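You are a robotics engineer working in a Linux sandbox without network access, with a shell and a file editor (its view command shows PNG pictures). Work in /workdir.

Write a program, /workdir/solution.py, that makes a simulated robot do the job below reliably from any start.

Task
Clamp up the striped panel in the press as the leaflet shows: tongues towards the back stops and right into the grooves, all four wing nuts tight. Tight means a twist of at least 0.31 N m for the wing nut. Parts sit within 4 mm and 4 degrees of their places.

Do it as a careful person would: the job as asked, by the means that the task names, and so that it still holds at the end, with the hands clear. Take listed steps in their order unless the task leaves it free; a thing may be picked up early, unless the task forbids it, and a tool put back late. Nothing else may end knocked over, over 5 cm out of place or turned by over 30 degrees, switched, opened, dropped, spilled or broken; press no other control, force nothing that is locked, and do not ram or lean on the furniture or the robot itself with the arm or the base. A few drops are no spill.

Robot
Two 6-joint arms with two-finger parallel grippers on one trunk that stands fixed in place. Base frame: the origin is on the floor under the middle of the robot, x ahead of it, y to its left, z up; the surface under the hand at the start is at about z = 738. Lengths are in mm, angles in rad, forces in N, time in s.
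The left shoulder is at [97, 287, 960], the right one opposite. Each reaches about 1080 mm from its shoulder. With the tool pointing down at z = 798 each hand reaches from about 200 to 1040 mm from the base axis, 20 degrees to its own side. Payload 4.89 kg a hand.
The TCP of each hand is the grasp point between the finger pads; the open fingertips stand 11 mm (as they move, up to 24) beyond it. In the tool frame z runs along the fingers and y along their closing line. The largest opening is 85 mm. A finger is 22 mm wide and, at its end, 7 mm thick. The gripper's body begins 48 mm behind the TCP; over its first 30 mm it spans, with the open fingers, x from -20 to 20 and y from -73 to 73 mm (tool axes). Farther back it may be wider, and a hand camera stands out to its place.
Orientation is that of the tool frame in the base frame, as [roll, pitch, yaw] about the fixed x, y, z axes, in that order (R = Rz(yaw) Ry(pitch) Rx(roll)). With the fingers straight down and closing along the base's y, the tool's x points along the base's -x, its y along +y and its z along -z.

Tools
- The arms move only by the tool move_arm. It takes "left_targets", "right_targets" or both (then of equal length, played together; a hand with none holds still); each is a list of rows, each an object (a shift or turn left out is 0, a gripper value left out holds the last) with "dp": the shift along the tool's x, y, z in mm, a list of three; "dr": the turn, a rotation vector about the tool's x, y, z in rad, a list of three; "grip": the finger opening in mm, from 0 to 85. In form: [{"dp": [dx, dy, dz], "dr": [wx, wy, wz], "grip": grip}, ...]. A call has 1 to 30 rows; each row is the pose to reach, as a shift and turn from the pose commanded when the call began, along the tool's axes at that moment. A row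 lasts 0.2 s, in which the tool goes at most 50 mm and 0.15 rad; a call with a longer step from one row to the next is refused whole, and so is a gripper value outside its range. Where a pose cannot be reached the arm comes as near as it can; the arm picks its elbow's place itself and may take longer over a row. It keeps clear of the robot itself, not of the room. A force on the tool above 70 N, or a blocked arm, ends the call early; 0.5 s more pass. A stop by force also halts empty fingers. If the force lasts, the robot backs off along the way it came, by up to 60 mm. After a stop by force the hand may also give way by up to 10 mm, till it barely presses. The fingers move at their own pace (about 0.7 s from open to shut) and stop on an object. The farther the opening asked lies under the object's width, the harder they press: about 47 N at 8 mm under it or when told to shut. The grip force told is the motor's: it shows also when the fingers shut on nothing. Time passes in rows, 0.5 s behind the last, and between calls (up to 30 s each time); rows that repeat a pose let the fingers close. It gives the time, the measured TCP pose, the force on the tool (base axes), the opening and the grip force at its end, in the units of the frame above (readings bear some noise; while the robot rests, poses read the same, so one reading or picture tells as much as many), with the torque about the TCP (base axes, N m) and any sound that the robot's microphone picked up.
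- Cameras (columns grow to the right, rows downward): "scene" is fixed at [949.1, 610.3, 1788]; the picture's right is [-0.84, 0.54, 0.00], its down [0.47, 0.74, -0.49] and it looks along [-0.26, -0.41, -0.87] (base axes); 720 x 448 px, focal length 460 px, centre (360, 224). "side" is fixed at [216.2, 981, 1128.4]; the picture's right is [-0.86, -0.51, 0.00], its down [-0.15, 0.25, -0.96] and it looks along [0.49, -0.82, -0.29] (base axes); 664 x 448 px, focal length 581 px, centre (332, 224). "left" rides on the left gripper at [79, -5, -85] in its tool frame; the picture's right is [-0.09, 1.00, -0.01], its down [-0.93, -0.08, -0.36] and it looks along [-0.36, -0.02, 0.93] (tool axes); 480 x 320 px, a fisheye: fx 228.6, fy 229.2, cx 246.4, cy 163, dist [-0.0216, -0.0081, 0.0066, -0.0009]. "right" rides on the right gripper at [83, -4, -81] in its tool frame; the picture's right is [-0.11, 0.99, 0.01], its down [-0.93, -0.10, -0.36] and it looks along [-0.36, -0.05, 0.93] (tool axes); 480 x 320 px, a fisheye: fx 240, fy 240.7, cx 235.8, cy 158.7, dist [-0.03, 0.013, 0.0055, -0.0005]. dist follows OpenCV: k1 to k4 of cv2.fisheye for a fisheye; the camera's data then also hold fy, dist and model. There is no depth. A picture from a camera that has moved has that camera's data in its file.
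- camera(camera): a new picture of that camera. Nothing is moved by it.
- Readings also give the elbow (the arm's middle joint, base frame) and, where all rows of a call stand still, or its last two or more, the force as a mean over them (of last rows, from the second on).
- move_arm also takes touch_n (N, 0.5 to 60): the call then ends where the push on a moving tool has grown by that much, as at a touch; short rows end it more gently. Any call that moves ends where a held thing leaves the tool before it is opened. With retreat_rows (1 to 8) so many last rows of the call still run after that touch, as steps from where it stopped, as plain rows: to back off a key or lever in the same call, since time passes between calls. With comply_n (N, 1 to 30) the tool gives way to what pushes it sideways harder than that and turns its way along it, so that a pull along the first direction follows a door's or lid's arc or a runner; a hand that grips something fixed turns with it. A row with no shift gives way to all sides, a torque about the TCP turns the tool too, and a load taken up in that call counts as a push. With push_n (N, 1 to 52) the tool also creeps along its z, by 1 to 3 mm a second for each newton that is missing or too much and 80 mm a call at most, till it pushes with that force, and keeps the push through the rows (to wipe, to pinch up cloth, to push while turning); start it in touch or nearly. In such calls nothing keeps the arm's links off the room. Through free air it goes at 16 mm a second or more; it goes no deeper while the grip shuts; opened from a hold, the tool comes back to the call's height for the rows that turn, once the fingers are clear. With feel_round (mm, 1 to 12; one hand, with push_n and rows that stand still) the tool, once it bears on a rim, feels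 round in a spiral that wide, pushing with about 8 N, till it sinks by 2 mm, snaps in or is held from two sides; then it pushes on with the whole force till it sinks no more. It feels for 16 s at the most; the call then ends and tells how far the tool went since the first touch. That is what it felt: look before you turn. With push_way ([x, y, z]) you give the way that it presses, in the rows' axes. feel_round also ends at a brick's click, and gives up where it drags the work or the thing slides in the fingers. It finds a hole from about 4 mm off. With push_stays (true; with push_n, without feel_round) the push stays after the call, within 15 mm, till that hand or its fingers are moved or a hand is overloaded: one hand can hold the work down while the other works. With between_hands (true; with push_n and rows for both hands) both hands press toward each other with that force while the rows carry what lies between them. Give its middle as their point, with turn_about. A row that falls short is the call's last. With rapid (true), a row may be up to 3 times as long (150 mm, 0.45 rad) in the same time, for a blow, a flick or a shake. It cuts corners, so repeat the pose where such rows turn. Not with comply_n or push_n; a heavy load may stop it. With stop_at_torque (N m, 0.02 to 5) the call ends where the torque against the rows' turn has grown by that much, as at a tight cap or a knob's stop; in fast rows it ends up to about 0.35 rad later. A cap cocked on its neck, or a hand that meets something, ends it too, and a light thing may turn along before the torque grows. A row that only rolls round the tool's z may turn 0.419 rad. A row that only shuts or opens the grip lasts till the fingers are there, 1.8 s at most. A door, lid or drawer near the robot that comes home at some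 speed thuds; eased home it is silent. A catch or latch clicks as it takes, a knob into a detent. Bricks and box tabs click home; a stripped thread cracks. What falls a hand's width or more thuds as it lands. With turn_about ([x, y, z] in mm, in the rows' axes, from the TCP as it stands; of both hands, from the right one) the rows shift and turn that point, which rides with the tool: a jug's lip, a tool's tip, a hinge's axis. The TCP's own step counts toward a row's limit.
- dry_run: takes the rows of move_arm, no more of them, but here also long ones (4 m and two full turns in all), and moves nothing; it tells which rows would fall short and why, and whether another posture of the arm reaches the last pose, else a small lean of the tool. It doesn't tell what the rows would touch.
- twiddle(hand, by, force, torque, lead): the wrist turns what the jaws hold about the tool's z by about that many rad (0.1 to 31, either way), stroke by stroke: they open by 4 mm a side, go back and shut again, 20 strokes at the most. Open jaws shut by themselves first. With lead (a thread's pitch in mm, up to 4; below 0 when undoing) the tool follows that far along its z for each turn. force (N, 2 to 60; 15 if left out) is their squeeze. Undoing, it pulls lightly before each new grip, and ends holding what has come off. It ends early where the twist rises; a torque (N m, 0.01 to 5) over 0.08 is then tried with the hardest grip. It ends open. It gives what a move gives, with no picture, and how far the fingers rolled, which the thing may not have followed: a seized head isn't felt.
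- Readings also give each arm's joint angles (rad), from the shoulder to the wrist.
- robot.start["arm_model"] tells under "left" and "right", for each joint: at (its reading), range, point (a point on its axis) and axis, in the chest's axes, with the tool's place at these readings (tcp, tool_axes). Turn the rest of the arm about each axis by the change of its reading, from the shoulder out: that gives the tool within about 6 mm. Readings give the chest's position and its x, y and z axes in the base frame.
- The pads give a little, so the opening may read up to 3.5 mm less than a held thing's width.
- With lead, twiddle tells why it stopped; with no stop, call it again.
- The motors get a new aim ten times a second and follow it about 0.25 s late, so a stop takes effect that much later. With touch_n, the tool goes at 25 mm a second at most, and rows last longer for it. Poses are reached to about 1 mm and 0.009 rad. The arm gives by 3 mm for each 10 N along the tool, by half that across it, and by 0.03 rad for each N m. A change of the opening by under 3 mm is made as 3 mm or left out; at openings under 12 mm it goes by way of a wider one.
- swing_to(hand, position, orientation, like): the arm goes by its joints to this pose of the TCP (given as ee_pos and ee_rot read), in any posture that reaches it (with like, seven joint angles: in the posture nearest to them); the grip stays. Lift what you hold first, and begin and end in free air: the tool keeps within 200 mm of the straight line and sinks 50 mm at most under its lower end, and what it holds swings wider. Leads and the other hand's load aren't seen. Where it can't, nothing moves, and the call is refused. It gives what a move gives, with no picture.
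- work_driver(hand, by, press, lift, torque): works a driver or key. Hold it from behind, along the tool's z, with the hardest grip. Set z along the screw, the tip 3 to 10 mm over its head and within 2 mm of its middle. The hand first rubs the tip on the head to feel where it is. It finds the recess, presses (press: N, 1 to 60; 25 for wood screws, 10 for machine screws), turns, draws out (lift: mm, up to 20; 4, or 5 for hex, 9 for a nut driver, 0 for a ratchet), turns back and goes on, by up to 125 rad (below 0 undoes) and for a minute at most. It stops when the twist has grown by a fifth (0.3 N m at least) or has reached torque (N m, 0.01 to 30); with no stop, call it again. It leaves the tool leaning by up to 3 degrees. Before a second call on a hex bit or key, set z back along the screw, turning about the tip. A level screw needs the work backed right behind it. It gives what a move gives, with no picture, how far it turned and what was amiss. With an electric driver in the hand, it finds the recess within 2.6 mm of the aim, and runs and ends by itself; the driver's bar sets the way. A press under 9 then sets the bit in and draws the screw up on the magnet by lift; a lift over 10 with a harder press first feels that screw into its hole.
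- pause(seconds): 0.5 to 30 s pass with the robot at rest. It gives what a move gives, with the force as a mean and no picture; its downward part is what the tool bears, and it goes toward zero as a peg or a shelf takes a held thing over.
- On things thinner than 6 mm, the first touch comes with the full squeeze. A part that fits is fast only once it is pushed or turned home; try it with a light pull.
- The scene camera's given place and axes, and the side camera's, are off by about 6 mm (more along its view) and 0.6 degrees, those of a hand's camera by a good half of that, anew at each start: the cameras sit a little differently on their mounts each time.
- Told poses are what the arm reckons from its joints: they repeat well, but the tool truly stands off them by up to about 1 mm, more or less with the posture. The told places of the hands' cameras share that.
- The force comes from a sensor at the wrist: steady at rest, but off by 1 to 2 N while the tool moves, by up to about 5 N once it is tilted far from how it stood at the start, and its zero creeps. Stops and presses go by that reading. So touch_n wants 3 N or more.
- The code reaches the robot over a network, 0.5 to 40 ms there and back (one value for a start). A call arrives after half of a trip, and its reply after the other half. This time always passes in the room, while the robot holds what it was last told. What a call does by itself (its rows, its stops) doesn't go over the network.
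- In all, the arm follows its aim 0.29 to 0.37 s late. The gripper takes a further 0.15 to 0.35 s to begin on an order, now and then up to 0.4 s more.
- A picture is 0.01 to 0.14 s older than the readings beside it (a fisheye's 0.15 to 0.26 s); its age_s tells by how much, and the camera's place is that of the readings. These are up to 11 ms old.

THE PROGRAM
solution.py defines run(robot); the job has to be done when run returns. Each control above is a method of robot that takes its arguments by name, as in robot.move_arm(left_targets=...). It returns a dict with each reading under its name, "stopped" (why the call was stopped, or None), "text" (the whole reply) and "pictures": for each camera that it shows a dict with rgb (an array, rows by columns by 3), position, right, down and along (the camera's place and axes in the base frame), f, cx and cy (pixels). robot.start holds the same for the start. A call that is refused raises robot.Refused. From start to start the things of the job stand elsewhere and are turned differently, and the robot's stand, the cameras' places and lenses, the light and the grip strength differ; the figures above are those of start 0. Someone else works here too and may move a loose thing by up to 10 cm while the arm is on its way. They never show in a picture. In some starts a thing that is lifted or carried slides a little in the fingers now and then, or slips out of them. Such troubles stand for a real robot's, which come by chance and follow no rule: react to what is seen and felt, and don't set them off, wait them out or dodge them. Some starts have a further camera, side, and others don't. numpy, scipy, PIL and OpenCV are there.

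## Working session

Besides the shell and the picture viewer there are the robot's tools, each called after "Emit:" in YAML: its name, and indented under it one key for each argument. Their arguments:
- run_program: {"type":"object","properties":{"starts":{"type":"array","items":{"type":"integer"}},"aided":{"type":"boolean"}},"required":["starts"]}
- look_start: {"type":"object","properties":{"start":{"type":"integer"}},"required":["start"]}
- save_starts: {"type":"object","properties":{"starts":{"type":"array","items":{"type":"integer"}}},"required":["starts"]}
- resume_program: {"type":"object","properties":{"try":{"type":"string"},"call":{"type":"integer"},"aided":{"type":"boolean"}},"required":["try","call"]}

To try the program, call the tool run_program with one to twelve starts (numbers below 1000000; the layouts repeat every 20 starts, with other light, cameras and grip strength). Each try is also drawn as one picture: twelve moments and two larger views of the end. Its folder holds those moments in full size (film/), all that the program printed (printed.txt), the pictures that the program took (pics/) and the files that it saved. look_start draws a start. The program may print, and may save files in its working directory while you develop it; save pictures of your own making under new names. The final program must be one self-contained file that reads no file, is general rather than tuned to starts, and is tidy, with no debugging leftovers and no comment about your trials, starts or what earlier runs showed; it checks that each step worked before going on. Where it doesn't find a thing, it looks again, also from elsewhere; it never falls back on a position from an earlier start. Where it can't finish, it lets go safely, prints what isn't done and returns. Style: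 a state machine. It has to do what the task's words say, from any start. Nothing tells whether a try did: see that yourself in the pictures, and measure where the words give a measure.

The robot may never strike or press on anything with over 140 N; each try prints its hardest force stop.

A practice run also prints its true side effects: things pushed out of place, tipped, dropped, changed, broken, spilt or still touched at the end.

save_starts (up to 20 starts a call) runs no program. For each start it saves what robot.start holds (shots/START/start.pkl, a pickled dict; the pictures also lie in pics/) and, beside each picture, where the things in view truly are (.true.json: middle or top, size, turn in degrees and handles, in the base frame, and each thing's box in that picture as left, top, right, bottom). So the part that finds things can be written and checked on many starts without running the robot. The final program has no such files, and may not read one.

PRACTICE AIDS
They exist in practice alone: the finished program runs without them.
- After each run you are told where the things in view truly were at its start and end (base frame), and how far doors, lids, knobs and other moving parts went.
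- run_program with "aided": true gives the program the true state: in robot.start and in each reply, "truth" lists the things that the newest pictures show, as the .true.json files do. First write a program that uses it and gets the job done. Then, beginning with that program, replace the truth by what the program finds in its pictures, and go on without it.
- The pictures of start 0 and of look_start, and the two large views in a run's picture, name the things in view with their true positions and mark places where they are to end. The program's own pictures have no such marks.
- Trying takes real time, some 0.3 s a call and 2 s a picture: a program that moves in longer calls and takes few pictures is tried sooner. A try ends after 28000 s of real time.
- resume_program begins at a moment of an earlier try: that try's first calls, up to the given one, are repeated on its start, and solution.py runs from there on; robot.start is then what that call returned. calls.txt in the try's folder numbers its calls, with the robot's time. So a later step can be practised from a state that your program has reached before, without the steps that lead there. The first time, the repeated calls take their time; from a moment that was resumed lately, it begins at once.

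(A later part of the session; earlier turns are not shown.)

```bash
cd /workdir && cat src/20_things.py
```

```text
# ---------------------------------------------------------------- the things of the job, at nominal size

RAIL_Y, RAIL_TOP, STOP_X, FENCE_Y, STUD_X, STUD_TOP = 80.0, 34.4, 85.8, 130.4, 112.4, 85.0
HALF_LENGTH, STAVE_WIDTH, STAVE_HEIGHT, TONGUE, BAR_WIDTH, BAR_HEIGHT = 130.0, 32.0, 20.0, 5.0, 30.0, 22.0
HUB_RADIUS, HUB_HEIGHT, BORE_RADIUS, WING_SPAN, WING_HEIGHT = 9.5, 12.0, 3.75, 42.4, 23.0


def rectangle(x0, x1, y0, y1, z):
    corners = [(x0, y0, z), (x0, y1, z), (x1, y1, z), (x1, y0, z)]
    return list(zip(corners, corners[1:] + corners[:1]))


def press_shape():
    """The origin lies on the table between the studs, x points to the back stops and y to the side fence."""
    plate = 5.5
    boxes = [((-129.0, -119.6, 0.0), (129.7, 139.4, plate)), ((-64.2, FENCE_Y, plate), (85.0, 139.0, 49.0))]
    for y in (-RAIL_Y, RAIL_Y):
        boxes += [((-126.7, y - 14.5, plate), (127.9, y + 14.5, RAIL_TOP)),
                  ((STOP_X, y - 14.5, RAIL_TOP), (97.4, y + 14.5, 50.1))]
    label = rectangle(-122.8, -102.1, -45.3, 45.3, plate + 0.2)
    studs = list(itertools.product((-STUD_X, STUD_X), (-RAIL_Y, RAIL_Y)))
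    return Shape(boxes, [(x, y, 3.6, RAIL_TOP, STUD_TOP) for x, y in studs], [(x, y, STUD_TOP, 3.6) for x, y in studs],
                 label + [line for box in boxes for line in Shape.box_edges(box)])


def stick_shape(width, height, tongue=False, holes=False):
    """A stave or a bar: the origin lies under its middle, x runs along it and the tongue points along y."""
    boxes = [((-HALF_LENGTH, -width / 2, 0.0), (HALF_LENGTH, width / 2, height))]
    lines = rectangle(-HALF_LENGTH, HALF_LENGTH, -width / 2, width / 2, height)
    if tongue:
        boxes.append(((-HALF_LENGTH, width / 2, 7.0), (HALF_LENGTH, width / 2 + TONGUE, 13.0)))
        lines.append(((-HALF_LENGTH, width / 2 + TONGUE, 13.0), boxes[1][1]))
    return Shape(boxes, rings=[(x, 0.0, height, 4.6) for x in (-STUD_X, STUD_X) if holes], lines=lines)


def nut_shape():
    """The origin lies under the hub, and the wings stand along x."""
    wings = [((9.0, -2.35, 6.0), (20.5, 2.35, 22.5)), ((-20.5, -2.35, 6.0), (-9.0, 2.35, 22.5))]
    crests = [((side * 10.5, y, WING_HEIGHT), (side * 20.0, y, WING_HEIGHT)) for side in (-1, 1) for y in (-2.35, 2.35)]
    return Shape(wings, [(0.0, 0.0, HUB_RADIUS, 0.0, HUB_HEIGHT)],
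                 [(0.0, 0.0, HUB_HEIGHT, radius) for radius in (HUB_RADIUS, BORE_RADIUS)], crests, spacing=2.0)


PRESS, NUT = press_shape(), nut_shape()
PLAIN_STAVE = stick_shape(STAVE_WIDTH, STAVE_HEIGHT)
TONGUED_STAVE = stick_shape(STAVE_WIDTH, STAVE_HEIGHT, tongue=True)
BAR = stick_shape(BAR_WIDTH, BAR_HEIGHT, holes=True)
LEAFLET, LEAFLET_LEAN = Shape([((0.0, -200.0, 0.0), (70.0, 200.0, 282.0))]), 0.43


# ---------------------------------------------------------------- finding things in pictures

def best_fit(bodies, views, spread, reaches, others=()):
    return max((fit(body, views, spread, reaches, others) for body in bodies), key=lambda found: found[1])


def steepest(views, place, count):
    """The views that look most steeply down on a place."""
    showing = [view for view in views if view.sees(view.project(place))]
    return sorted(showing, key=lambda view: -unit(view.place - place)[2])[:count]


def find_press(view, floor):
    """The press in one picture from above, roughly, or None."""
    plan = Plan([view], WORK_AREA, floor + RAIL_TOP / 2, 2.5)
    redness = ndimage.gaussian_filter(plan.tones[..., 1], 1.2)
    below = plan.seen & (np.linalg.norm(plan.points[..., :2] - view.place[:2], axis=2) < 400)
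    centre, sides, angle = cv2.minAreaRect(plan.largest_patch(below & (redness < np.median(redness[below]) - 0.13)))
    if min(sides) < 200 or max(sides) > 350:
        return None
    guesses = [Body(PRESS, [centre[0] - 4, centre[1] - shift, floor], turn_z(wrap(np.radians(angle), PI / 2)), scale)
               for scale in (0.94, 1.0, 1.06) for shift in (3, 10, 17, 24)]
    return best_fit(guesses, [view], [20, 20, 0, 0, 0, 0.1, 0.08], (8, 5, 3, 2))[0]


def find_leaflet(views, press):
    """The leaning face of the leaflet that stands behind the press, or None."""
    plan = Plan(views, WORK_AREA, press.place[2], 3.0)
    lightness, redness, yellowness = np.moveaxis(plan.tones, -1, 0)
    behind = (abs(press.local(plan.points)[..., :2] - [260, 0]) < [120, 480]).all(-1)
    outline = plan.largest_patch(ndimage.binary_closing((lightness > 0.35) & (redness + yellowness < 0.15) & behind,
                                                        np.ones((1, 41))))
    hull = cv2.approxPolyDP(cv2.convexHull(outline), 6, True)[:, 0]
    edges = np.roll(hull, -1, axis=0) - hull
    front = np.argmin(edges @ press.axes[:2, 1])
    axes = turn_z(np.arctan2(edges[front, 0], -edges[front, 1]))
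    depth, across = ((outline - hull[front]) @ axes[:2, :2]).T
    foot = across[depth < 12]
    if np.ptp(foot) < 150:
        return None
    middle = np.r_[hull[front], press.place[2]] + axes[:, 1] * (foot.min() + foot.max()) / 2
    return Body(LEAFLET, middle, axes @ turn([0.0, LEAFLET_LEAN, 0.0]), (np.ptp(foot) + 8) / 400)


def stick_likeness(tones):
    """How much the tones look like those of a bar, a walnut stave and a pine stave, from 0 to 1."""
    lightness, redness, yellowness = np.moveaxis(tones, -1, 0)
    red_excess = np.exp(lightness) * (np.exp(redness) - 1)
    return {"bar": ramp(redness, 0.38, 0.52) * np.maximum(ramp(red_excess, 0.45, 0.75), ramp(redness, 0.9, 1.2)),
            "walnut": ramp(redness, 0.05, 0.22) * ramp(redness, 0.62, 0.48) * ramp(lightness, 0.45, 0.22)
            * ramp(lightness, -0.9, -0.55),
            "pine": ramp(lightness, 0.18, 0.42) * ramp(redness + yellowness, 0.0, 0.1)}


def find_sticks(views, area, floor, scale):
    """The staves and bars that lie level at the height floor, as (clearness, kind, body), the clearest first."""
    plan = Plan(views, area, floor + STAVE_HEIGHT * scale, 3.5)
    likeness = stick_likeness(plan.tones)
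    layers = np.stack(list(likeness.values()), -1).astype(np.float32)
    x, y = plan.offsets(HALF_LENGTH * scale + 15)
    yaws, scores = np.radians(np.arange(-90, 90, 3)), []
    for yaw in yaws:
        outside = np.maximum(abs(x * np.cos(yaw) + y * np.sin(yaw)) - HALF_LENGTH * scale,
                             abs(y * np.cos(yaw) - x * np.sin(yaw)) - STAVE_WIDTH / 2 * scale)
        scores.append(plan.contrast(layers, outside < 0, (outside > 3) & (outside < 15)))
    found = []
    for kind, score in zip(likeness, np.moveaxis(np.array(scores), -1, 0)):
        while (best := score.max()) > 0.35:
            index, row, col = np.unravel_index(score.argmax(), score.shape)
            body = Body(BAR if kind == "bar" else PLAIN_STAVE, [*plan.points[row, col, :2], floor], turn_z(yaws[index]), scale)
            score[:, (abs(body.local(plan.points))[..., :2] < [HALF_LENGTH + 15, 26]).all(-1)] = 0
            body, support = best_fit([body.shifted(shift) for shift in (0, -6, 6)], steepest(views, body.place, 3),
                                     [5, 3, 0, 0, 0, 0.03, 0], (3, 2))
            found.append((best * support, kind, body))
    return sorted((entry for entry in found if entry[0] > 0.2), key=lambda entry: -entry[0])


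def find_nuts(views, area, floor, scale):
    """The wing nuts that stand upright at the height floor, as (clearness, kind, body), the clearest first.

    From above a nut is a light ring round a dark bore, between the light crests of its wings.
    """
    plan = Plan(views, area, floor + HUB_HEIGHT * scale, 1.25)
    blue = plan.tones[..., 0] - plan.tones[..., 2]
    x, y = plan.offsets(15 * scale) / scale
    radius = np.hypot(x, y)
    ring = (radius > 5.2) & (radius < 8.2)
    contrasts = [plan.contrast(blue, ring & (side > 0.7 * radius), radius < 2.5) for side in (x, y, -x, -y)]
    contrasts.append(2 * plan.contrast(blue, ring, (radius > 11) & (radius < 14)))
    score = np.min(contrasts, axis=0) * ndimage.minimum_filter(plan.seen, 15)
    found = []
    while (best := score.max()) > 0.18 and len(found) < 20:
        place = plan.points[np.unravel_index(score.argmax(), score.shape)]
        score[np.linalg.norm(plan.points - place, axis=2) < 20] = 0
        turned = [Body(NUT, [*place[:2], floor], turn_z(yaw), scale) for yaw in np.radians(np.arange(0, 180, 3))]
        crests = np.array([body.world(grid([-17, -14, 14, 17], [-1, 1], [WING_HEIGHT]).reshape(-1, 3)) for body in turned])
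        shine = sum(view.tones(view.project(crests))[..., 0].mean(1) for view in steepest(views, place, 2))
        found.append((best, "nut", turned[np.argmax(shine)]))
    return found


def lengthwise_tone(view, stave, y, z, others):
    """The middling tone along a line that runs the length of a stave; not a number where too little of it shows."""
    points = stave.world(grid(np.arange(-120, 121, 3), [y], [z]).reshape(-1, 3))
    pixels = view.project(points)
    shown = view.sees(pixels)
    for other in others:
        shown &= ~other.blocks(points, view.place)
    return np.median(view.tones(pixels)[shown], axis=0) if shown.sum() >= 10 else np.full(3, np.nan)


def tongue_sign(view, stave, side, others):
    """From straight above: how much wood colour lies beside an edge, against that of the top (a tongue gives over 0.4)."""
    tones = np.array([lengthwise_tone(view, stave, side * y, z, others) for y, z in ((19.0, 13.0), (10.0, STAVE_HEIGHT))])
    warmth = np.exp(tones[:, 0]) * (np.exp(tones[:, 1]) - np.exp(-tones[:, 2]))
    return float(warmth[0] / warmth[1])


def groove_sign(view, stave, side, others):
    """From the side: by how much the middle of an edge is darker than both its lips (a plain edge gives about 0)."""
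    lightness = np.array([lengthwise_tone(view, stave, side * STAVE_WIDTH / 2, z, others)[0] for z in range(3, 18)])
    return float(np.max(np.minimum(lightness[:-10], lightness[10:]) - lightness[5:-5]))
```

```bash
cd /workdir && cat src/30_hand.py src/40_grasps.py
```

```text
# ---------------------------------------------------------------- hands

FINGER_HALF_WIDTH, FINGER_THICKNESS, WIDE_OPEN = 11.0, 12.5, 85.0


def pointing_down(yaw, lean=0.0):
    """Tool axes with the camera behind the direction yaw; lean tips the fingers towards that direction."""
    return turn_z(yaw) @ turn([0.0, -lean, 0.0]) @ np.diag([-1.0, 1.0, -1.0])


def fingertip(gap):
    """How far the fingertips stand beyond the TCP at this opening."""
    return np.sqrt(57.5 ** 2 - (gap / 2 - 5.7) ** 2) - 33.3


def finger_hulls(gap, margin):
    """Corners of convex bodies that hold the fingers and their links, in tool axes."""
    tip, inner = fingertip(gap) + margin, gap / 2 - margin
    pad = [(inner, tip), (gap / 2 + 8 + margin, tip), (gap / 2 + 15 + margin, tip - 40), (inner, tip - 40)]
    links = [(inner, tip - 40), (gap / 2 + 32 + margin, tip - 44), (80, -95), (0, -95), (0, -72)]
    return [np.array([(x, side * y, z) for x in (-half - margin, half + margin) for y, z in section])
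            for side in (-1, 1) for half, section in ((FINGER_HALF_WIDTH, pad), (20, links))]


@functools.lru_cache
def gripper_surface(gap):
    """Points on the outside of the fingers, the camera and the wrist, in tool axes."""
    tip, inner = fingertip(gap), gap / 2
    finger = [(FINGER_HALF_WIDTH, inner, tip), (FINGER_HALF_WIDTH, inner + 7, tip),
              (FINGER_HALF_WIDTH, inner + FINGER_THICKNESS, tip - 19), (14, inner + 14, tip - 35),
              (14, inner + 30, tip - 45), (14, inner + 32.5, tip - 51), (20, 73, -75)]
    fingers = dotted(finger, 3.0)[:, None] * grid(np.linspace(-1, 1, 5), [-1, 1], [1]).reshape(-1, 3)
    around = np.array([turn_z(angle)[0] for angle in np.arange(0, 2 * PI, 0.35)])
    wrist = np.concatenate([around * radius - UP * back for back, radius in ((80, 40), (130, 45), (200, 55), (280, 55))])
    camera = [80, -4, -85] + 30 * unit(grid(*[np.linspace(-1, 1, 4)] * 3).reshape(-1, 3))
    return np.concatenate([fingers.reshape(-1, 3), wrist, camera])


class Hand:
    """One arm with its gripper and camera. Poses are in the base frame."""

    BASE, SIDE_OFFSET, WRIST_OFFSET, TOOL_LENGTH, ARM_LENGTH, WRIST_RANGE = (60.0, 420.0), 134.0, 100.0, 242.0, 817.0, 2.85

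    def __init__(self, robot, name):
        self.robot, self.name = robot, name
        self.side = 1 if name == "left" else -1
        self.base = np.array(robot.start["chest position"]) + [self.BASE[0], self.side * self.BASE[1], 0.0]
        self.mount, self.table_tone = np.zeros(6), np.zeros(3)
        self.press = None  # the press, where this arm reckons it to be
        self.part = self.load = None  # the part in the fingers, and its body in tool axes
        self.note(robot.start)
        self.aim, self.aim_axes = self.place, self.axes

    def note(self, reply):
        self.place = np.array(reply[f"{self.name}_ee_pos"], float)
        self.axes = Rotation.from_euler("xyz", reply[f"{self.name}_ee_rot"]).as_matrix()
        self.force = np.array(reply[f"{self.name}_force"], float)
        self.torque = np.array(reply[f"{self.name}_ft_torque"], float)
        self.gap = float(reply[f"{self.name}_finger_gap"])

    def heading(self, place, axes=None):
        """The direction in which the arm stretches for this pose; the wrist's range is centred on it."""
        wrist = np.asarray(place) - self.base - (0 if axes is None else self.TOOL_LENGTH * axes[:, 2])
        return np.arctan2(wrist[1], wrist[0]) + self.side * np.arcsin(min(self.SIDE_OFFSET / np.hypot(*wrist[:2]), 1.0))

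    def spare_reach(self, place, axes):
        """By how much the arm could stretch beyond this pose."""
        ahead, across = turn_z(self.heading(place, axes)).T[:2]
        wrist = place - self.base - self.TOOL_LENGTH * axes[:, 2] - self.WRIST_OFFSET * unit(np.cross(axes[:, 2], across))
        return self.ARM_LENGTH - np.hypot(wrist @ ahead, wrist[2])

    def wrist_turn(self, place, axes):
        return abs(self.yaw_and_lean(place, axes)[0] - self.heading(place, axes))

    def reaches(self, place, axes, lift=0.0):
        """Whether the arm gets to this pose, and from there straight up by lift."""
        return (min(self.spare_reach(place + UP * rise, axes) for rise in (0.0, lift)) > 8
                and self.wrist_turn(place, axes) < self.WRIST_RANGE)

    def within_reach(self, place, axes):
        """The pose, drawn in towards the shoulder as far as the arm's length demands."""
        inwards = -turn_z(self.heading(place, axes))[:, 0]
        return place + inwards * 1.2 * max(8 - self.spare_reach(place, axes), 0.0), axes

    def yaw_and_lean(self, place, axes):
        sine = np.cross(-UP, axes[:, 2])
        lean = unit(sine) * np.arctan2(np.linalg.norm(sine), -axes[2, 2])
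        upright = turn(-lean) @ axes
        heading = self.heading(place, axes)
        return heading + wrap(np.arctan2(-upright[1, 0], -upright[0, 0]) - heading), lean

    def path(self, start, end, step=46.0, roll=0.128):
        """Poses, a row apart, along the straight way between two poses; the wrist keeps within its range."""
        (yaw0, lean0), (yaw1, lean1) = self.yaw_and_lean(*start), self.yaw_and_lean(*end)
        angle = np.hypot(yaw1 - yaw0, np.linalg.norm(lean1 - lean0))
        count = max(1, int(np.ceil(max(np.linalg.norm(end[0] - start[0]) / step, angle / roll))))
        return [(start[0] + (end[0] - start[0]) * share,
                 turn(lean0 + (lean1 - lean0) * share) @ pointing_down(yaw0 + (yaw1 - yaw0) * share))
                for share in np.arange(1, count + 1) / count]

    def play(self, poses, grip=None, **options):
        """Runs the poses as rows; gives why the arm stopped early, or None."""
        for first in range(0, len(poses), 30):
            chunk = poses[first:first + 30]
            rows = [{"dp": ((place - self.aim) @ self.aim_axes).tolist(), "dr": rotvec(self.aim_axes.T @ axes).tolist()}
                    for place, axes in chunk]
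            if grip is not None:
                rows[0]["grip"] = float(grip)
            reply = self.robot.move_arm(**{f"{self.name}_targets": rows}, **options)
            self.note(reply)
            astray = np.linalg.norm(self.place - chunk[-1][0]) > 20 or np.linalg.norm(rotvec(self.axes.T @ chunk[-1][1])) > 0.15
            stopped = reply["stopped"] or ("out of reach" if astray or "out of reach" in reply["text"] else None)
            if stopped:
                self.aim, self.aim_axes = self.place, self.axes
                if "row's line" in stopped:
                    self.aim_axes = min(chunk, key=lambda pose: np.linalg.norm(pose[0] - self.place))[1]
                return stopped
            self.aim, self.aim_axes = chunk[-1]
        return None

    def attempt(self, place=None, axes=None, via=(), step=46.0, roll=0.128, rest=0, **options):
        """Goes through the poses in via to a pose and stands there for so many rows; gives why it stopped, or None."""
        end = (self.aim if place is None else np.array(place, float), self.aim_axes if axes is None else axes)
        stations = [(self.aim, self.aim_axes), *via, end]
        poses = [pose for start, stop in zip(stations, stations[1:]) for pose in self.path(start, stop, step, roll)]
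        stopped = self.play(poses + [end] * rest, **options)
        if self.part and self.gap < 3:
            raise Mishap(f"the {self.part.kind} slipped out of the fingers")
        return stopped

    def move(self, *pose, **options):
        if stopped := self.attempt(*pose, **options):
            raise Mishap(f"the {self.name} arm was stopped: {stopped}")

    def feel(self, way, force, step=2.0):
        """Goes along a way until something pushes back with this force; tells whether it did."""
        return self.attempt(self.aim + way, step=step, touch_n=force) is not None

    def rise(self, height, **options):
        self.move(*self.within_reach(self.aim + UP * height, self.aim_axes), **options)

    def release(self, opening):
        self.part = self.load = None
        self.move(grip=min(opening, WIDE_OPEN))

    def hold(self, body):
        """Notes where the body in the fingers is now."""
        self.load = Body(body.shape, (body.place - self.place) @ self.axes, self.axes.T @ body.axes, body.scale)

    def held_body(self):
        return Body(self.load.shape, self.place + self.axes @ self.load.place, self.axes @ self.load.axes, self.load.scale)

    def outside(self, gap):
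        """Points on the hand and its load, in tool axes."""
        return np.concatenate([gripper_surface(round(gap))] + ([self.load.surface()] if self.load else []))

    def look(self):
        """A picture with the fingers masked out; the arm should have come to rest."""
        reply = self.robot.camera(camera=self.name)
        view = View(reply["pictures"][self.name], self.mount, self.table_tone)
        for corners in finger_hulls(self.gap, 1.5 if self.mount.any() else 6.0):
            view.hide(self.place + corners @ self.axes.T)
        return view


def tool_pose(load, body):
    """The pose of the tool that brings a load, given in tool axes, to where the body is."""
    axes = body.axes @ load.axes.T
    return body.place - axes @ load.place, axes


# ---------------------------------------------------------------- parts and how to take them

class Part:
    """A loose part. Once a stave is inspected, its body's y points to the edge that has to face the back stops."""

    def __init__(self, kind, body):
        self.kind, self.body = kind, body
        self.groove = None  # how clearly the other edge shows a groove

    @property
    def tongued(self):
        return self.body.shape is TONGUED_STAVE

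    @property
    def needs_inspection(self):
        return self.kind in ("pine", "walnut") and self.groove is None


class Grasp:
    """A way to hold a part: the fingers close over a width round a point and reach down to a height above its foot."""

    def __init__(self, point, yaw, lean, width, play, tip_height, fit_for_work):
        self.axes = pointing_down(yaw, lean)
        depth = (point[2] - tip_height - FINGER_HALF_WIDTH * abs(np.sin(lean))) / np.cos(lean)
        self.offset = point + self.axes[:, 2] * (depth - fingertip(width))
        self.width, self.opening = width, width + 2 * play
        self.fit_for_work = fit_for_work
        self.awkwardness = 4 * abs(lean) + abs(point[0]) / 100 + tip_height / 5 - play / 2

    def pose(self, body):
        return body.place + body.axes @ self.offset, body.axes @ self.axes


def stick_grasps(part):
    """For work a stave or bar is held so that one end lies in the camera's sight; any other hold serves to shift it."""
    scale = part.body.scale
    tongue = TONGUE if part.tongued else 0.0
    width, tip_heights = (BAR_WIDTH, (4.0, 8.0, 11.0)) if part.kind == "bar" else (STAVE_WIDTH + tongue, (3.0, 5.0))
    holds = [(98, 0.0)] + [(from_end, lean) for from_end in range(16, 245, 19) for lean in (0.0, 0.3)]
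    for (from_end, lean), yaw, play, tip_height in itertools.product(holds, (0.0, PI), (5.0, 2.5), tip_heights):
        point = np.array([(from_end - HALF_LENGTH * scale) * np.cos(yaw), tongue / 2 * scale, 12.0])
        yield Grasp(point, yaw, lean, width * scale, play, tip_height, (from_end, lean) == holds[0])


def nut_grasps(part, work_lean):
    """For work a nut is held by its wing tips, with the lean that the arm needs at the stud."""
    scale = part.body.scale
    for lean, yaw, play in itertools.product([work_lean, *np.arange(-0.6, 0.61, 0.1)], (0.0, PI), (6.0, 3.5)):
        yield Grasp(UP * 17 * scale, yaw + PI / 2, lean, WING_SPAN * scale, play, 6.0, lean is work_lean)
        yield Grasp(UP * 8 * scale, yaw, lean, 2 * HUB_RADIUS * scale, play, 2.5, False)


class Screw:
    """A stud of the press, and the state of the nut on it."""

    PITCH = 1.25

    def __init__(self, x, y):
        self.x, self.y = x, y
        self.yaw = None  # the direction of the nut's wings
        self.caught_at = None  # the height of the nut's foot when it took the thread
        self.turned = 0.0
        self.twist = 0.0

    @property
    def name(self):
        return f"{'back' if self.x > 0 else 'front'} {'left' if self.y > 0 else 'right'}"

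    def top(self, press):
        return press.world([self.x, self.y, STUD_TOP])

    def nut(self, press):
        height = self.caught_at - self.turned * self.PITCH / (2 * PI)
        return Body(NUT, [*self.top(press)[:2], height], turn_z(self.yaw), press.scale)
```

```bash
cd /workdir && sed -n 1,420p src/50_job.py
```

```text
# ---------------------------------------------------------------- the workbench: seeing, carrying, taking and laying down

class Bench:
    """Both hands, and what is known about the things on the table."""

    SURVEY_POSTS = (((780, 250, 352, 0.25), (800, 480, 352, 0.25), (540, 480, 352, 0.0), (500, 200, 352, -0.1)),
                    ((700, 60, 340, 0.0), (850, 380, 300, 0.1), (680, 590, 280, 0.0), (460, 380, 280, -0.2),
                     (480, 60, 280, -0.2)))

    def __init__(self, robot):
        self.hands = self.left, self.right = Hand(robot, "left"), Hand(robot, "right")
        self.press = self.leaflet = None
        self.loose = []
        self.staves, self.bars = [], []  # the bodies that lie in the press
        self.screws = [Screw(x, y) for y in (RAIL_Y, -RAIL_Y) for x in (STUD_X, -STUD_X)]
        self.phantoms = []  # places where a close look showed nothing

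    @property
    def table(self):
        return self.press.place[2] if self.press else ROUGH_TABLE_HEIGHT

    def fixtures(self):
        """The bodies that must not be touched in passing."""
        nuts = [screw.nut(self.press) for screw in self.screws if screw.caught_at]
        return [body for body in (self.press, self.leaflet) if body] + self.staves + self.bars + nuts

    def neighbours(self, part):
        return [other.body for other in self.loose if other is not part]

    def park(self, hand):
        place = np.array([480.0, hand.side * 480.0, self.table + 352])
        if np.linalg.norm(hand.aim - place) > 30:
            hand.move(place, pointing_down(0.0), via=self.route(hand, (place, pointing_down(0.0)), hand.gap))

    def route(self, hand, end, gap):
        """The stations of the lowest way to a pose that passes well above everything."""
        start, outside = (hand.aim, hand.aim_axes), hand.outside(gap)
        bodies = self.fixtures() + self.neighbours(hand.part)
        for height in np.arange(max(start[0][2], end[0][2]), self.table + 450, 20):
            via = [hand.within_reach(np.r_[place[:2], height], axes) for place, axes in (start, end)]
            swept = np.concatenate([place + outside @ axes.T for place, axes in [via[0], *hand.path(*via, 25.0, 0.17)]])
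            if swept[:, 2].min() > self.table + 48 and clearance(swept, bodies) > 14:
                return [pose for pose, near in zip(via, (start, end)) if np.linalg.norm(pose[0] - near[0]) > 1]
        raise Stuck(f"there is no free way for the {hand.name} hand")

    def travel(self, hand, place, axes, grip=None, rest=3):
        self.park(self.left if hand is self.right else self.right)
        end = hand.within_reach(np.array(place, float), axes)
        hand.move(*end, via=self.route(hand, end, max(hand.gap, grip or 0)), grip=grip, rest=rest)

    def look_from(self, hand, place, yaw, lean=0.0):
        self.travel(hand, place, pointing_down(yaw, lean), grip=WIDE_OPEN)
        return hand.look()

    def look_at(self, hand, place, axes, height):
        """A picture from at least this height over a place, and higher where something stands in the way."""
        place = np.r_[place[:2], self.table + height]
        while place[2] < self.table + 350 and clearance(place + hand.outside(WIDE_OPEN) @ axes.T, self.fixtures()) < 15:
            place[2] += 10
        self.travel(hand, place, axes, grip=WIDE_OPEN)
        return hand.look()

    def nearer_hand(self, place):
        return max(self.hands, key=lambda hand: hand.spare_reach(place, pointing_down(0.0)))

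    def calibrate(self, hand):
        """Fits the press, and with it the true place of the hand's camera, to pictures from all round."""
        for x, y in ((690, 30), (760, -60), (620, 110)):
            views = [self.look_from(hand, [x, hand.side * y, self.table + 372], 0.0)]
            press = self.press or find_press(views[0], self.table)
            if not press:
                continue
            for *offset, yaw, lean in ((-20, 0, 195, 1.5, 0.0), (-90, -70, 145, 0.8, 0.3), (-130, 0, 135, 0.0, 0.6),
                                       (-90, 70, 145, -0.8, 0.3), (-20, 0, 195, -1.5, 0.0), (0, 0, 165, 0.0, -0.25)):
                views.append(self.look_from(hand, press.place + offset, yaw, lean))
            press, support = fit(press, views, [20, 20, 20, 0, 0, 0.1, 0.05], (12, 8, 5, 3, 2, 2), mount=hand.mount)
            if support > 0.7:
                self.press = hand.press = press
                return
            hand.mount[:] = 0.0
        raise Stuck("the press was not found")

    def survey_views(self, posts):
        views = []
        for hand in self.hands:
            own = [self.look_from(hand, [x, hand.side * y, self.table + height], 0.0, lean) for x, y, height, lean in posts]
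            if not hand.table_tone.any():
                plan = Plan(own, ((400, 900), sorted((hand.side * 150, hand.side * 600))), self.table, 8.0)
                hand.table_tone[:] = np.median(plan.tones[plan.seen], axis=0)
            views += own
        self.leaflet = find_leaflet(views, self.press) or self.leaflet
        if self.leaflet:
            for view in views:
                view.hide(self.leaflet.corners)
        return views

    def survey(self, wanted):
        """Finds the loose parts, so many of each kind; where some are missing, it looks from further places."""
        views = []
        for posts in self.SURVEY_POSTS:
            views += self.survey_views(posts)
            found, missing = [], list(wanted)
            for find in (find_sticks, find_nuts):
                for _, kind, body in find(views, WORK_AREA, self.table, self.press.scale):
                    taken = self.fixtures() + [part.body for part in found]
                    if (kind in missing and clearance(body.place + UP * 5, taken) > 8
                            and all(np.linalg.norm(body.place - place) > 8 for place in self.phantoms)):
                        missing.remove(kind)
                        found.append(self.known_part(kind, body))
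            if not missing:
                break
        self.loose = found

    def known_part(self, kind, body):
        """The part from before if it still lies there, so that it need not be inspected again."""
        for part in self.loose:
            if (part.kind == kind and np.linalg.norm(part.body.place - body.place) < 7
                    and abs(wrap(part.body.yaw - body.yaw, PI)) < 0.1):
                return part
        return Part(kind, body)

    def relocate(self, hand, part, views, leeway):
        """Fits a part to close pictures; it must lie within the leeway of where it was seen before."""
        before = Body(part.body.shape, [*part.body.place[:2], hand.press.place[2]], part.body.axes, part.body.scale)
        if part.kind == "nut":
            area = [(middle - 30, middle + 30) for middle in before.place[:2]]
            guesses = [body.turned(yaw=PI * (np.cos(body.yaw - before.yaw) < 0))
                       for clearness, _, body in find_nuts(views, area, before.place[2], before.scale) if clearness > 0.45]
            spread = [2, 2, 0, 0, 0, 0.1, 0]
        else:
            guesses = [before.shifted(y=shift) for shift in (0.0, -2.5, 2.5)]
            spread = [5, 3, 0, 0, 0, 0.03, 0]
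        body, support = best_fit(guesses, views, spread, (3, 2, 2), [self.press]) if guesses else (before, 0.0)
        if support < 0.5 or np.linalg.norm(body.place - before.place) > leeway:
            raise Mishap(f"the {part.kind} is no longer where it was")
        part.body = body

    def inspect(self, part):
        """Looks at a stave from above and from both sides, to tell its edges apart."""
        hand = self.nearer_hand(part.body.place)
        part.body = part.body.turned(yaw=PI * (np.cos(part.body.yaw - hand.heading(part.body.place)) < 0))
        place, yaw = part.body.place, part.body.yaw
        heading = hand.heading(place)
        views = {}
        for side in (1, 0, -1):
            facing = heading + np.clip(wrap(yaw - heading) - side * PI / 2, -2.5, 2.5)
            views[side] = self.look_at(hand, place - (not side) * 20 * part.body.axes[:, 0],
                                       pointing_down(facing, 0.6 * abs(side)), 112)
        self.relocate(hand, part, list(views.values()), 12)
        others = self.fixtures() + self.neighbours(part)
        tongue = {side: tongue_sign(views[0], part.body, side, others) for side in (1, -1)}
        groove = {side: groove_sign(views[side], part.body, side, others) for side in (1, -1)}
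        tongued = abs(tongue[1] - tongue[-1]) > 0.25
        back = max(tongue, key=tongue.get) if tongued else min(groove, key=groove.get)
        part.body = part.body.turned(yaw=PI * (back < 0))
        part.body.shape = TONGUED_STAVE if tongued else PLAIN_STAVE
        if part.kind == "walnut":
            clear = tongued
        else:
            clear = np.isfinite(groove[-back]) if tongued else groove[-back] - groove[back] > 0.06
        part.groove = groove[-back] if clear else None

    def roominess(self, part, grasp):
        """How much room the open hand has at a grasp, up to a comfortable 4 mm; a loose neighbour may be grazed."""
        place, axes = grasp.pose(part.body)
        points = place + gripper_surface(round(grasp.opening)) @ axes.T
        return min(4.0, clearance(points, self.fixtures()), 2.5 + clearance(points, self.neighbours(part)) / 2)

    def best_grasp(self, part, choices):
        """Of the pairs of hand and grasp within reach, the roomiest and handiest, with its room."""
        rated = [(hand, grasp, self.roominess(part, grasp))
                 for hand, grasp in choices if hand.reaches(*grasp.pose(part.body), lift=60)]
        return max(rated, key=lambda entry: 2 * entry[2] - entry[1].awkwardness, default=(None, None, -np.inf))

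    def pick(self, hand, part, grasp):
        """Takes a part, looking at it anew at each stage of the way down."""
        place, axes = grasp.pose(part.body)
        self.relocate(hand, part, [self.look_at(hand, place, axes, 115)], 12)
        place, axes = grasp.pose(part.body)
        hand.move(grip=grasp.opening)
        hand.move(place + UP * 30, axes, via=[hand.within_reach(np.r_[place[:2], hand.aim[2]], axes)], step=25, rest=3)
        self.relocate(hand, part, [hand.look()], 4)
        if hand.feel(grasp.pose(part.body)[0] - hand.aim, 8, step=4):
            raise Mishap(f"the fingers met something beside the {part.kind}")
        hand.move(rest=1)
        self.relocate(hand, part, [hand.look()], 4)
        hand.move(grip=0, rest=1)
        if abs(hand.gap - grasp.width) > 3:
            hand.release(grasp.opening)
            part.groove = None
            raise Mishap(f"the {part.kind} has another width than it seemed to have")
        self.loose.remove(part)
        hand.part = part
        hand.hold(part.body)
        nominal = Body(part.body.shape, -grasp.offset @ grasp.axes, grasp.axes.T, part.body.scale)
        hand.load.place[1], hand.load.axes = nominal.place[1], nominal.axes
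        hand.rise(60, step=20)

    def sight_load(self, hand):
        """Sees how the part sits in the fingers, where it may have slid; tells whether that could be made out."""
        view, held = hand.look(), hand.held_body()
        between_pads = abs(hand.load.axes[1]).round()
        spread = np.r_[6 - 5.3 * between_pads, 0.01 + 0.1 * between_pads, 0]
        shifts = [hand.load.axes.T @ [x, 0, z] for z in (0, 6) for x in (0, -4, 4, -8, 8, -12, 12)]
        body, support = best_fit([held.shifted(*shift) for shift in shifts], [view], spread, (8, 5, 3, 2))
        if support > 0.6:
            hand.hold(body)
        return support > 0.6

    def bring(self, hand, target, height):
        """Carries the load to a height over its target, and lines it up there by sight."""
        place, axes = tool_pose(hand.load, target)
        self.travel(hand, place + UP * (height + 12), axes)
        seen = self.sight_load(hand)
        place, axes = tool_pose(hand.load, target)
        hand.move(place + UP * height, axes, step=10, rest=1)
        return seen

    def lower(self, hand, target, force=5):
        """Lowers the load until it bears; gives by how much it then stands above its target."""
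        hand.feel(-UP * (hand.held_body().place[2] - target.place[2] + 8), force)
        return hand.held_body().place[2] - target.place[2]

    def free_spot(self, hand):
        """A place on the table in front of the press where the load will lie with room all round."""
        scale, bodies = self.press.scale, self.fixtures() + self.neighbours(None)
        spots = [Body(hand.load.shape, hand.press.place + hand.press.axes @ [x, y, 0], turn_z(hand.press.yaw + yaw), scale)
                 for y in (0, 70, -70, 140, -140, 210, -210, 280) for x in (-225, -285) for yaw in (PI / 2, -PI / 2)]
        spots = [spot for spot in spots if hand.reaches(*tool_pose(hand.load, spot), lift=60)]
        return max(spots, key=lambda spot: min(clearance(spot.surface(), bodies), 60))

    def put_aside(self, hand):
        part, spot = hand.part, self.free_spot(hand)
        self.bring(hand, spot, 20)
        self.lower(hand, spot)
        part.body = spot
        self.loose.append(part)
        hand.release(hand.gap + 12)
        hand.rise(60)

    def shift(self, part):
        """Brings a part that is hard to get at to a free place, where both hands reach it."""
        grasps = list(nut_grasps(part, 0.0) if part.kind == "nut" else stick_grasps(part))
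        hand, grasp, room = self.best_grasp(part, itertools.product([self.nearer_hand(part.body.place)], grasps))
        if room < -1:
            raise Stuck(f"a {part.kind} lies where no hand can take it")
        self.pick(hand, part, grasp)
        self.put_aside(hand)

    def fetch(self, parts, hands, grasps, targets):
        """Takes one of the parts so that it can go to one of its targets; gives the hand and the target.

        Where none can be taken so, one is shifted to a free place instead, and None is given.
        """
        def target_for(hand, grasp):
            target = min(targets(hand.press), key=lambda body: hand.wrist_turn(*grasp.pose(body)))
            return target if hand.reaches(*grasp.pose(target), lift=30) else None

        for part in parts:
            ranked = sorted(hands, key=lambda hand: hand is not self.nearer_hand(part.body.place))
            hand, grasp, room = self.best_grasp(part, [(hand, grasp) for hand in ranked for grasp in grasps(part)
                                                       if grasp.fit_for_work and target_for(hand, grasp)])
            if room > 2:
                self.pick(hand, part, grasp)
                return hand, target_for(hand, grasp)
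        self.shift(parts[0])
        return None


# ---------------------------------------------------------------- the job, as a state machine

class Job(Bench):
    """Each state is a method that does one step, checks it and gives the next state."""

    STAVE_KINDS = ("pine", "walnut", "pine", "walnut", "pine")
    BED = 36.0  # the height at which the staves bear on the rails
    SPANNER_GAP, BACKLASH = 24.0, 0.68  # the fingers turn a nut like a fork, standing either side of its wings
    FREE_RUN = 7 * PI  # so far a nut turns without reaching the bar
    SNUG, TIGHT, ENOUGH = 0.15, 0.55, 0.45  # N m
    PATIENCE = 14

    def __init__(self, robot):
        super().__init__(robot)
        self.robot = robot
        self.staves_home = 0
        self.mishaps = 0

    def run(self):
        state = self.find_bearings
        while state:
            try:
                state = state()
            except (Mishap, self.robot.Refused) as trouble:
                print(f"Trouble: {trouble}.")
                self.mishaps += 1
                state = self.recover if self.mishaps <= self.PATIENCE else self.withdraw
            except Stuck as trouble:
                print(f"Cannot go on: {trouble}.")
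                state = self.withdraw

    def find_bearings(self):
        for hand in (self.right, self.left):
            if not hand.press:
                self.calibrate(hand)
        self.survey([*self.STAVE_KINDS[len(self.staves):], *["bar"] * (2 - len(self.bars)),
                     *["nut" for screw in self.screws if not screw.caught_at]])
        return self.choose_step

    def choose_step(self):
        if self.staves_home < len(self.staves):
            return self.push_home
        if any(part.needs_inspection for part in self.loose):
            return self.sort_staves
        if len(self.staves) < len(self.STAVE_KINDS):
            return self.lay_stave
        if len(self.bars) < 2:
            return self.lay_bar
        if any(screw.caught_at and screw.turned < self.FREE_RUN - 1 and not screw.twist for screw in self.screws):
            return self.run_down
        if not all(screw.caught_at for screw in self.screws):
            return self.start_nut
        if any(screw.twist < self.ENOUGH for screw in self.screws):
            return self.tighten
        return self.withdraw

    def stock(self, kind, count=1):
        """The loose parts of a kind, the nearest to the front of the press first."""
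        parts = [part for part in self.loose if part.kind == kind]
        if len(parts) < count:
            raise Mishap(f"a {kind} is missing")
        return sorted(parts, key=lambda part: np.linalg.norm(part.body.place - self.press.world([-200, 0, 0])))

    def sort_staves(self):
        part = max((part for part in self.loose if part.needs_inspection), key=lambda part: -part.body.place[1])
        self.inspect(part)
        if part.needs_inspection:
            self.shift(part)
            self.inspect(part)
        if part.needs_inspection:
            raise Mishap(f"the edges of a {part.kind} stave cannot be told apart")
        return self.choose_step

    def staves_for(self, row):
        """The panel runs from the pine with no tongue at the stops to the pine with no groove in front."""
        if self.STAVE_KINDS[row] == "walnut":
            return self.stock("walnut")
        pines = self.stock("pine", self.STAVE_KINDS[row:].count("pine"))
        if sum(not part.tongued for part in pines) != (row == 0):
            for part in pines:
                part.groove = None
            raise Mishap("the pine staves' edges do not add up")
        return [min(pines, key=lambda part: (part.tongued, -part.groove))]

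    def stave_seat(self, press, row):
        place = press.world([STOP_X - STAVE_WIDTH * (row + 0.5), FENCE_Y - HALF_LENGTH, self.BED])
        return Body(TONGUED_STAVE if row else PLAIN_STAVE, place, press.axes @ turn_z(-PI / 2), press.scale)

    def lay_stave(self):
        """Sets the next stave on the rails, short of its seat, and slides its end against the fence."""
        row = len(self.staves)
        taken = self.fetch(self.staves_for(row), self.hands, stick_grasps,
                           lambda press: [self.stave_seat(press, row).shifted(7, -26 if row else -50)])
        if not taken:
            return self.choose_step
        hand, target = taken
        if not self.bring(hand, target, 14):
            raise Mishap("the stave has shifted in the fingers")
        if abs(self.lower(hand, target)) > 4:
            raise Mishap("the stave does not lie on the rails")
        hand.rise(1.0)
        hand.feel(hand.press.axes[:, 1] * 16, 5, step=1.5)
        hand.move(hand.aim - hand.press.axes[:, 1] * 0.3)
        stave = hand.held_body()
        if abs(self.stave_seat(hand.press, row).local(stave.place)[0]) > 3:
            raise Mishap("the stave does not meet the fence")
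        self.staves.append(stave)
        hand.release(hand.gap + 8)
        hand.rise(34)
        return self.push_home

    def push_home(self):
        """Pushes the newest stave against the stops or into the groove, with the back of a finger."""
        row = len(self.staves) - 1
        hand = min(self.hands, key=lambda hand: np.linalg.norm(hand.place - self.press.place))
        press, seat = hand.press, self.stave_seat(hand.press, row)
        axes = min((pointing_down(press.yaw + side * PI / 2) for side in (1, -1)),
                   key=lambda axes: np.linalg.norm(rotvec(axes.T @ hand.axes)))
        forward = press.axes[:, 0]
        home = seat.world([0, -STAVE_WIDTH / 2, 0]) - forward * FINGER_THICKNESS + UP * (fingertip(0.0) + 1)
        start = home + forward * ((self.staves[row].place - seat.place) @ forward - 6)
        self.travel(hand, start + UP * 40, axes, grip=0, rest=2)
        if hand.feel(start - hand.aim, 6, step=5):
            raise Mishap("the fingers met something in front of the stave")
        hand.feel(home - forward * 8 - hand.aim, 15, step=5)
        for force, step in ((22, 1.5), (48, 1.0)):
            hand.feel(home + forward * 20 - hand.aim, force, step)
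            if (home - hand.place) @ forward < 1.5:
                break
        hand.move(hand.place - forward * 8, axes)
        view = self.look_at(hand, seat.place + axes[:, 0] * 20, axes, 150)
        stave, support = fit(Body(PLAIN_STAVE, seat.place, seat.axes, seat.scale), [view], [5, 5, 0, 0, 0, 0.03, 0],
                             (7, 4, 2), [press])
        along, across, _ = abs(seat.local(stave.place))
        if support < 0.5 or along > 3 or across > 2 or abs(wrap(stave.yaw - seat.yaw)) > 0.015:
            raise Mishap("the stave is not home")
        self.staves[row] = seat
        self.staves_home += 1
        return self.choose_step

    def lay_bar(self):
        """Threads a bar on a pair of studs and lowers it on to the panel."""
        bars = self.stock("bar")
        if self.bars:
            side = -np.sign(self.press.local(self.bars[0].place)[1])
        else:
            side = np.sign(self.press.local(bars[0].body.place)[1])
        taken = self.fetch(bars, self.hands, stick_grasps, lambda press: [
            Body(BAR, press.world([0, side * RAIL_Y, self.BED + STAVE_HEIGHT]), turn_z(press.yaw + yaw), press.scale)
```

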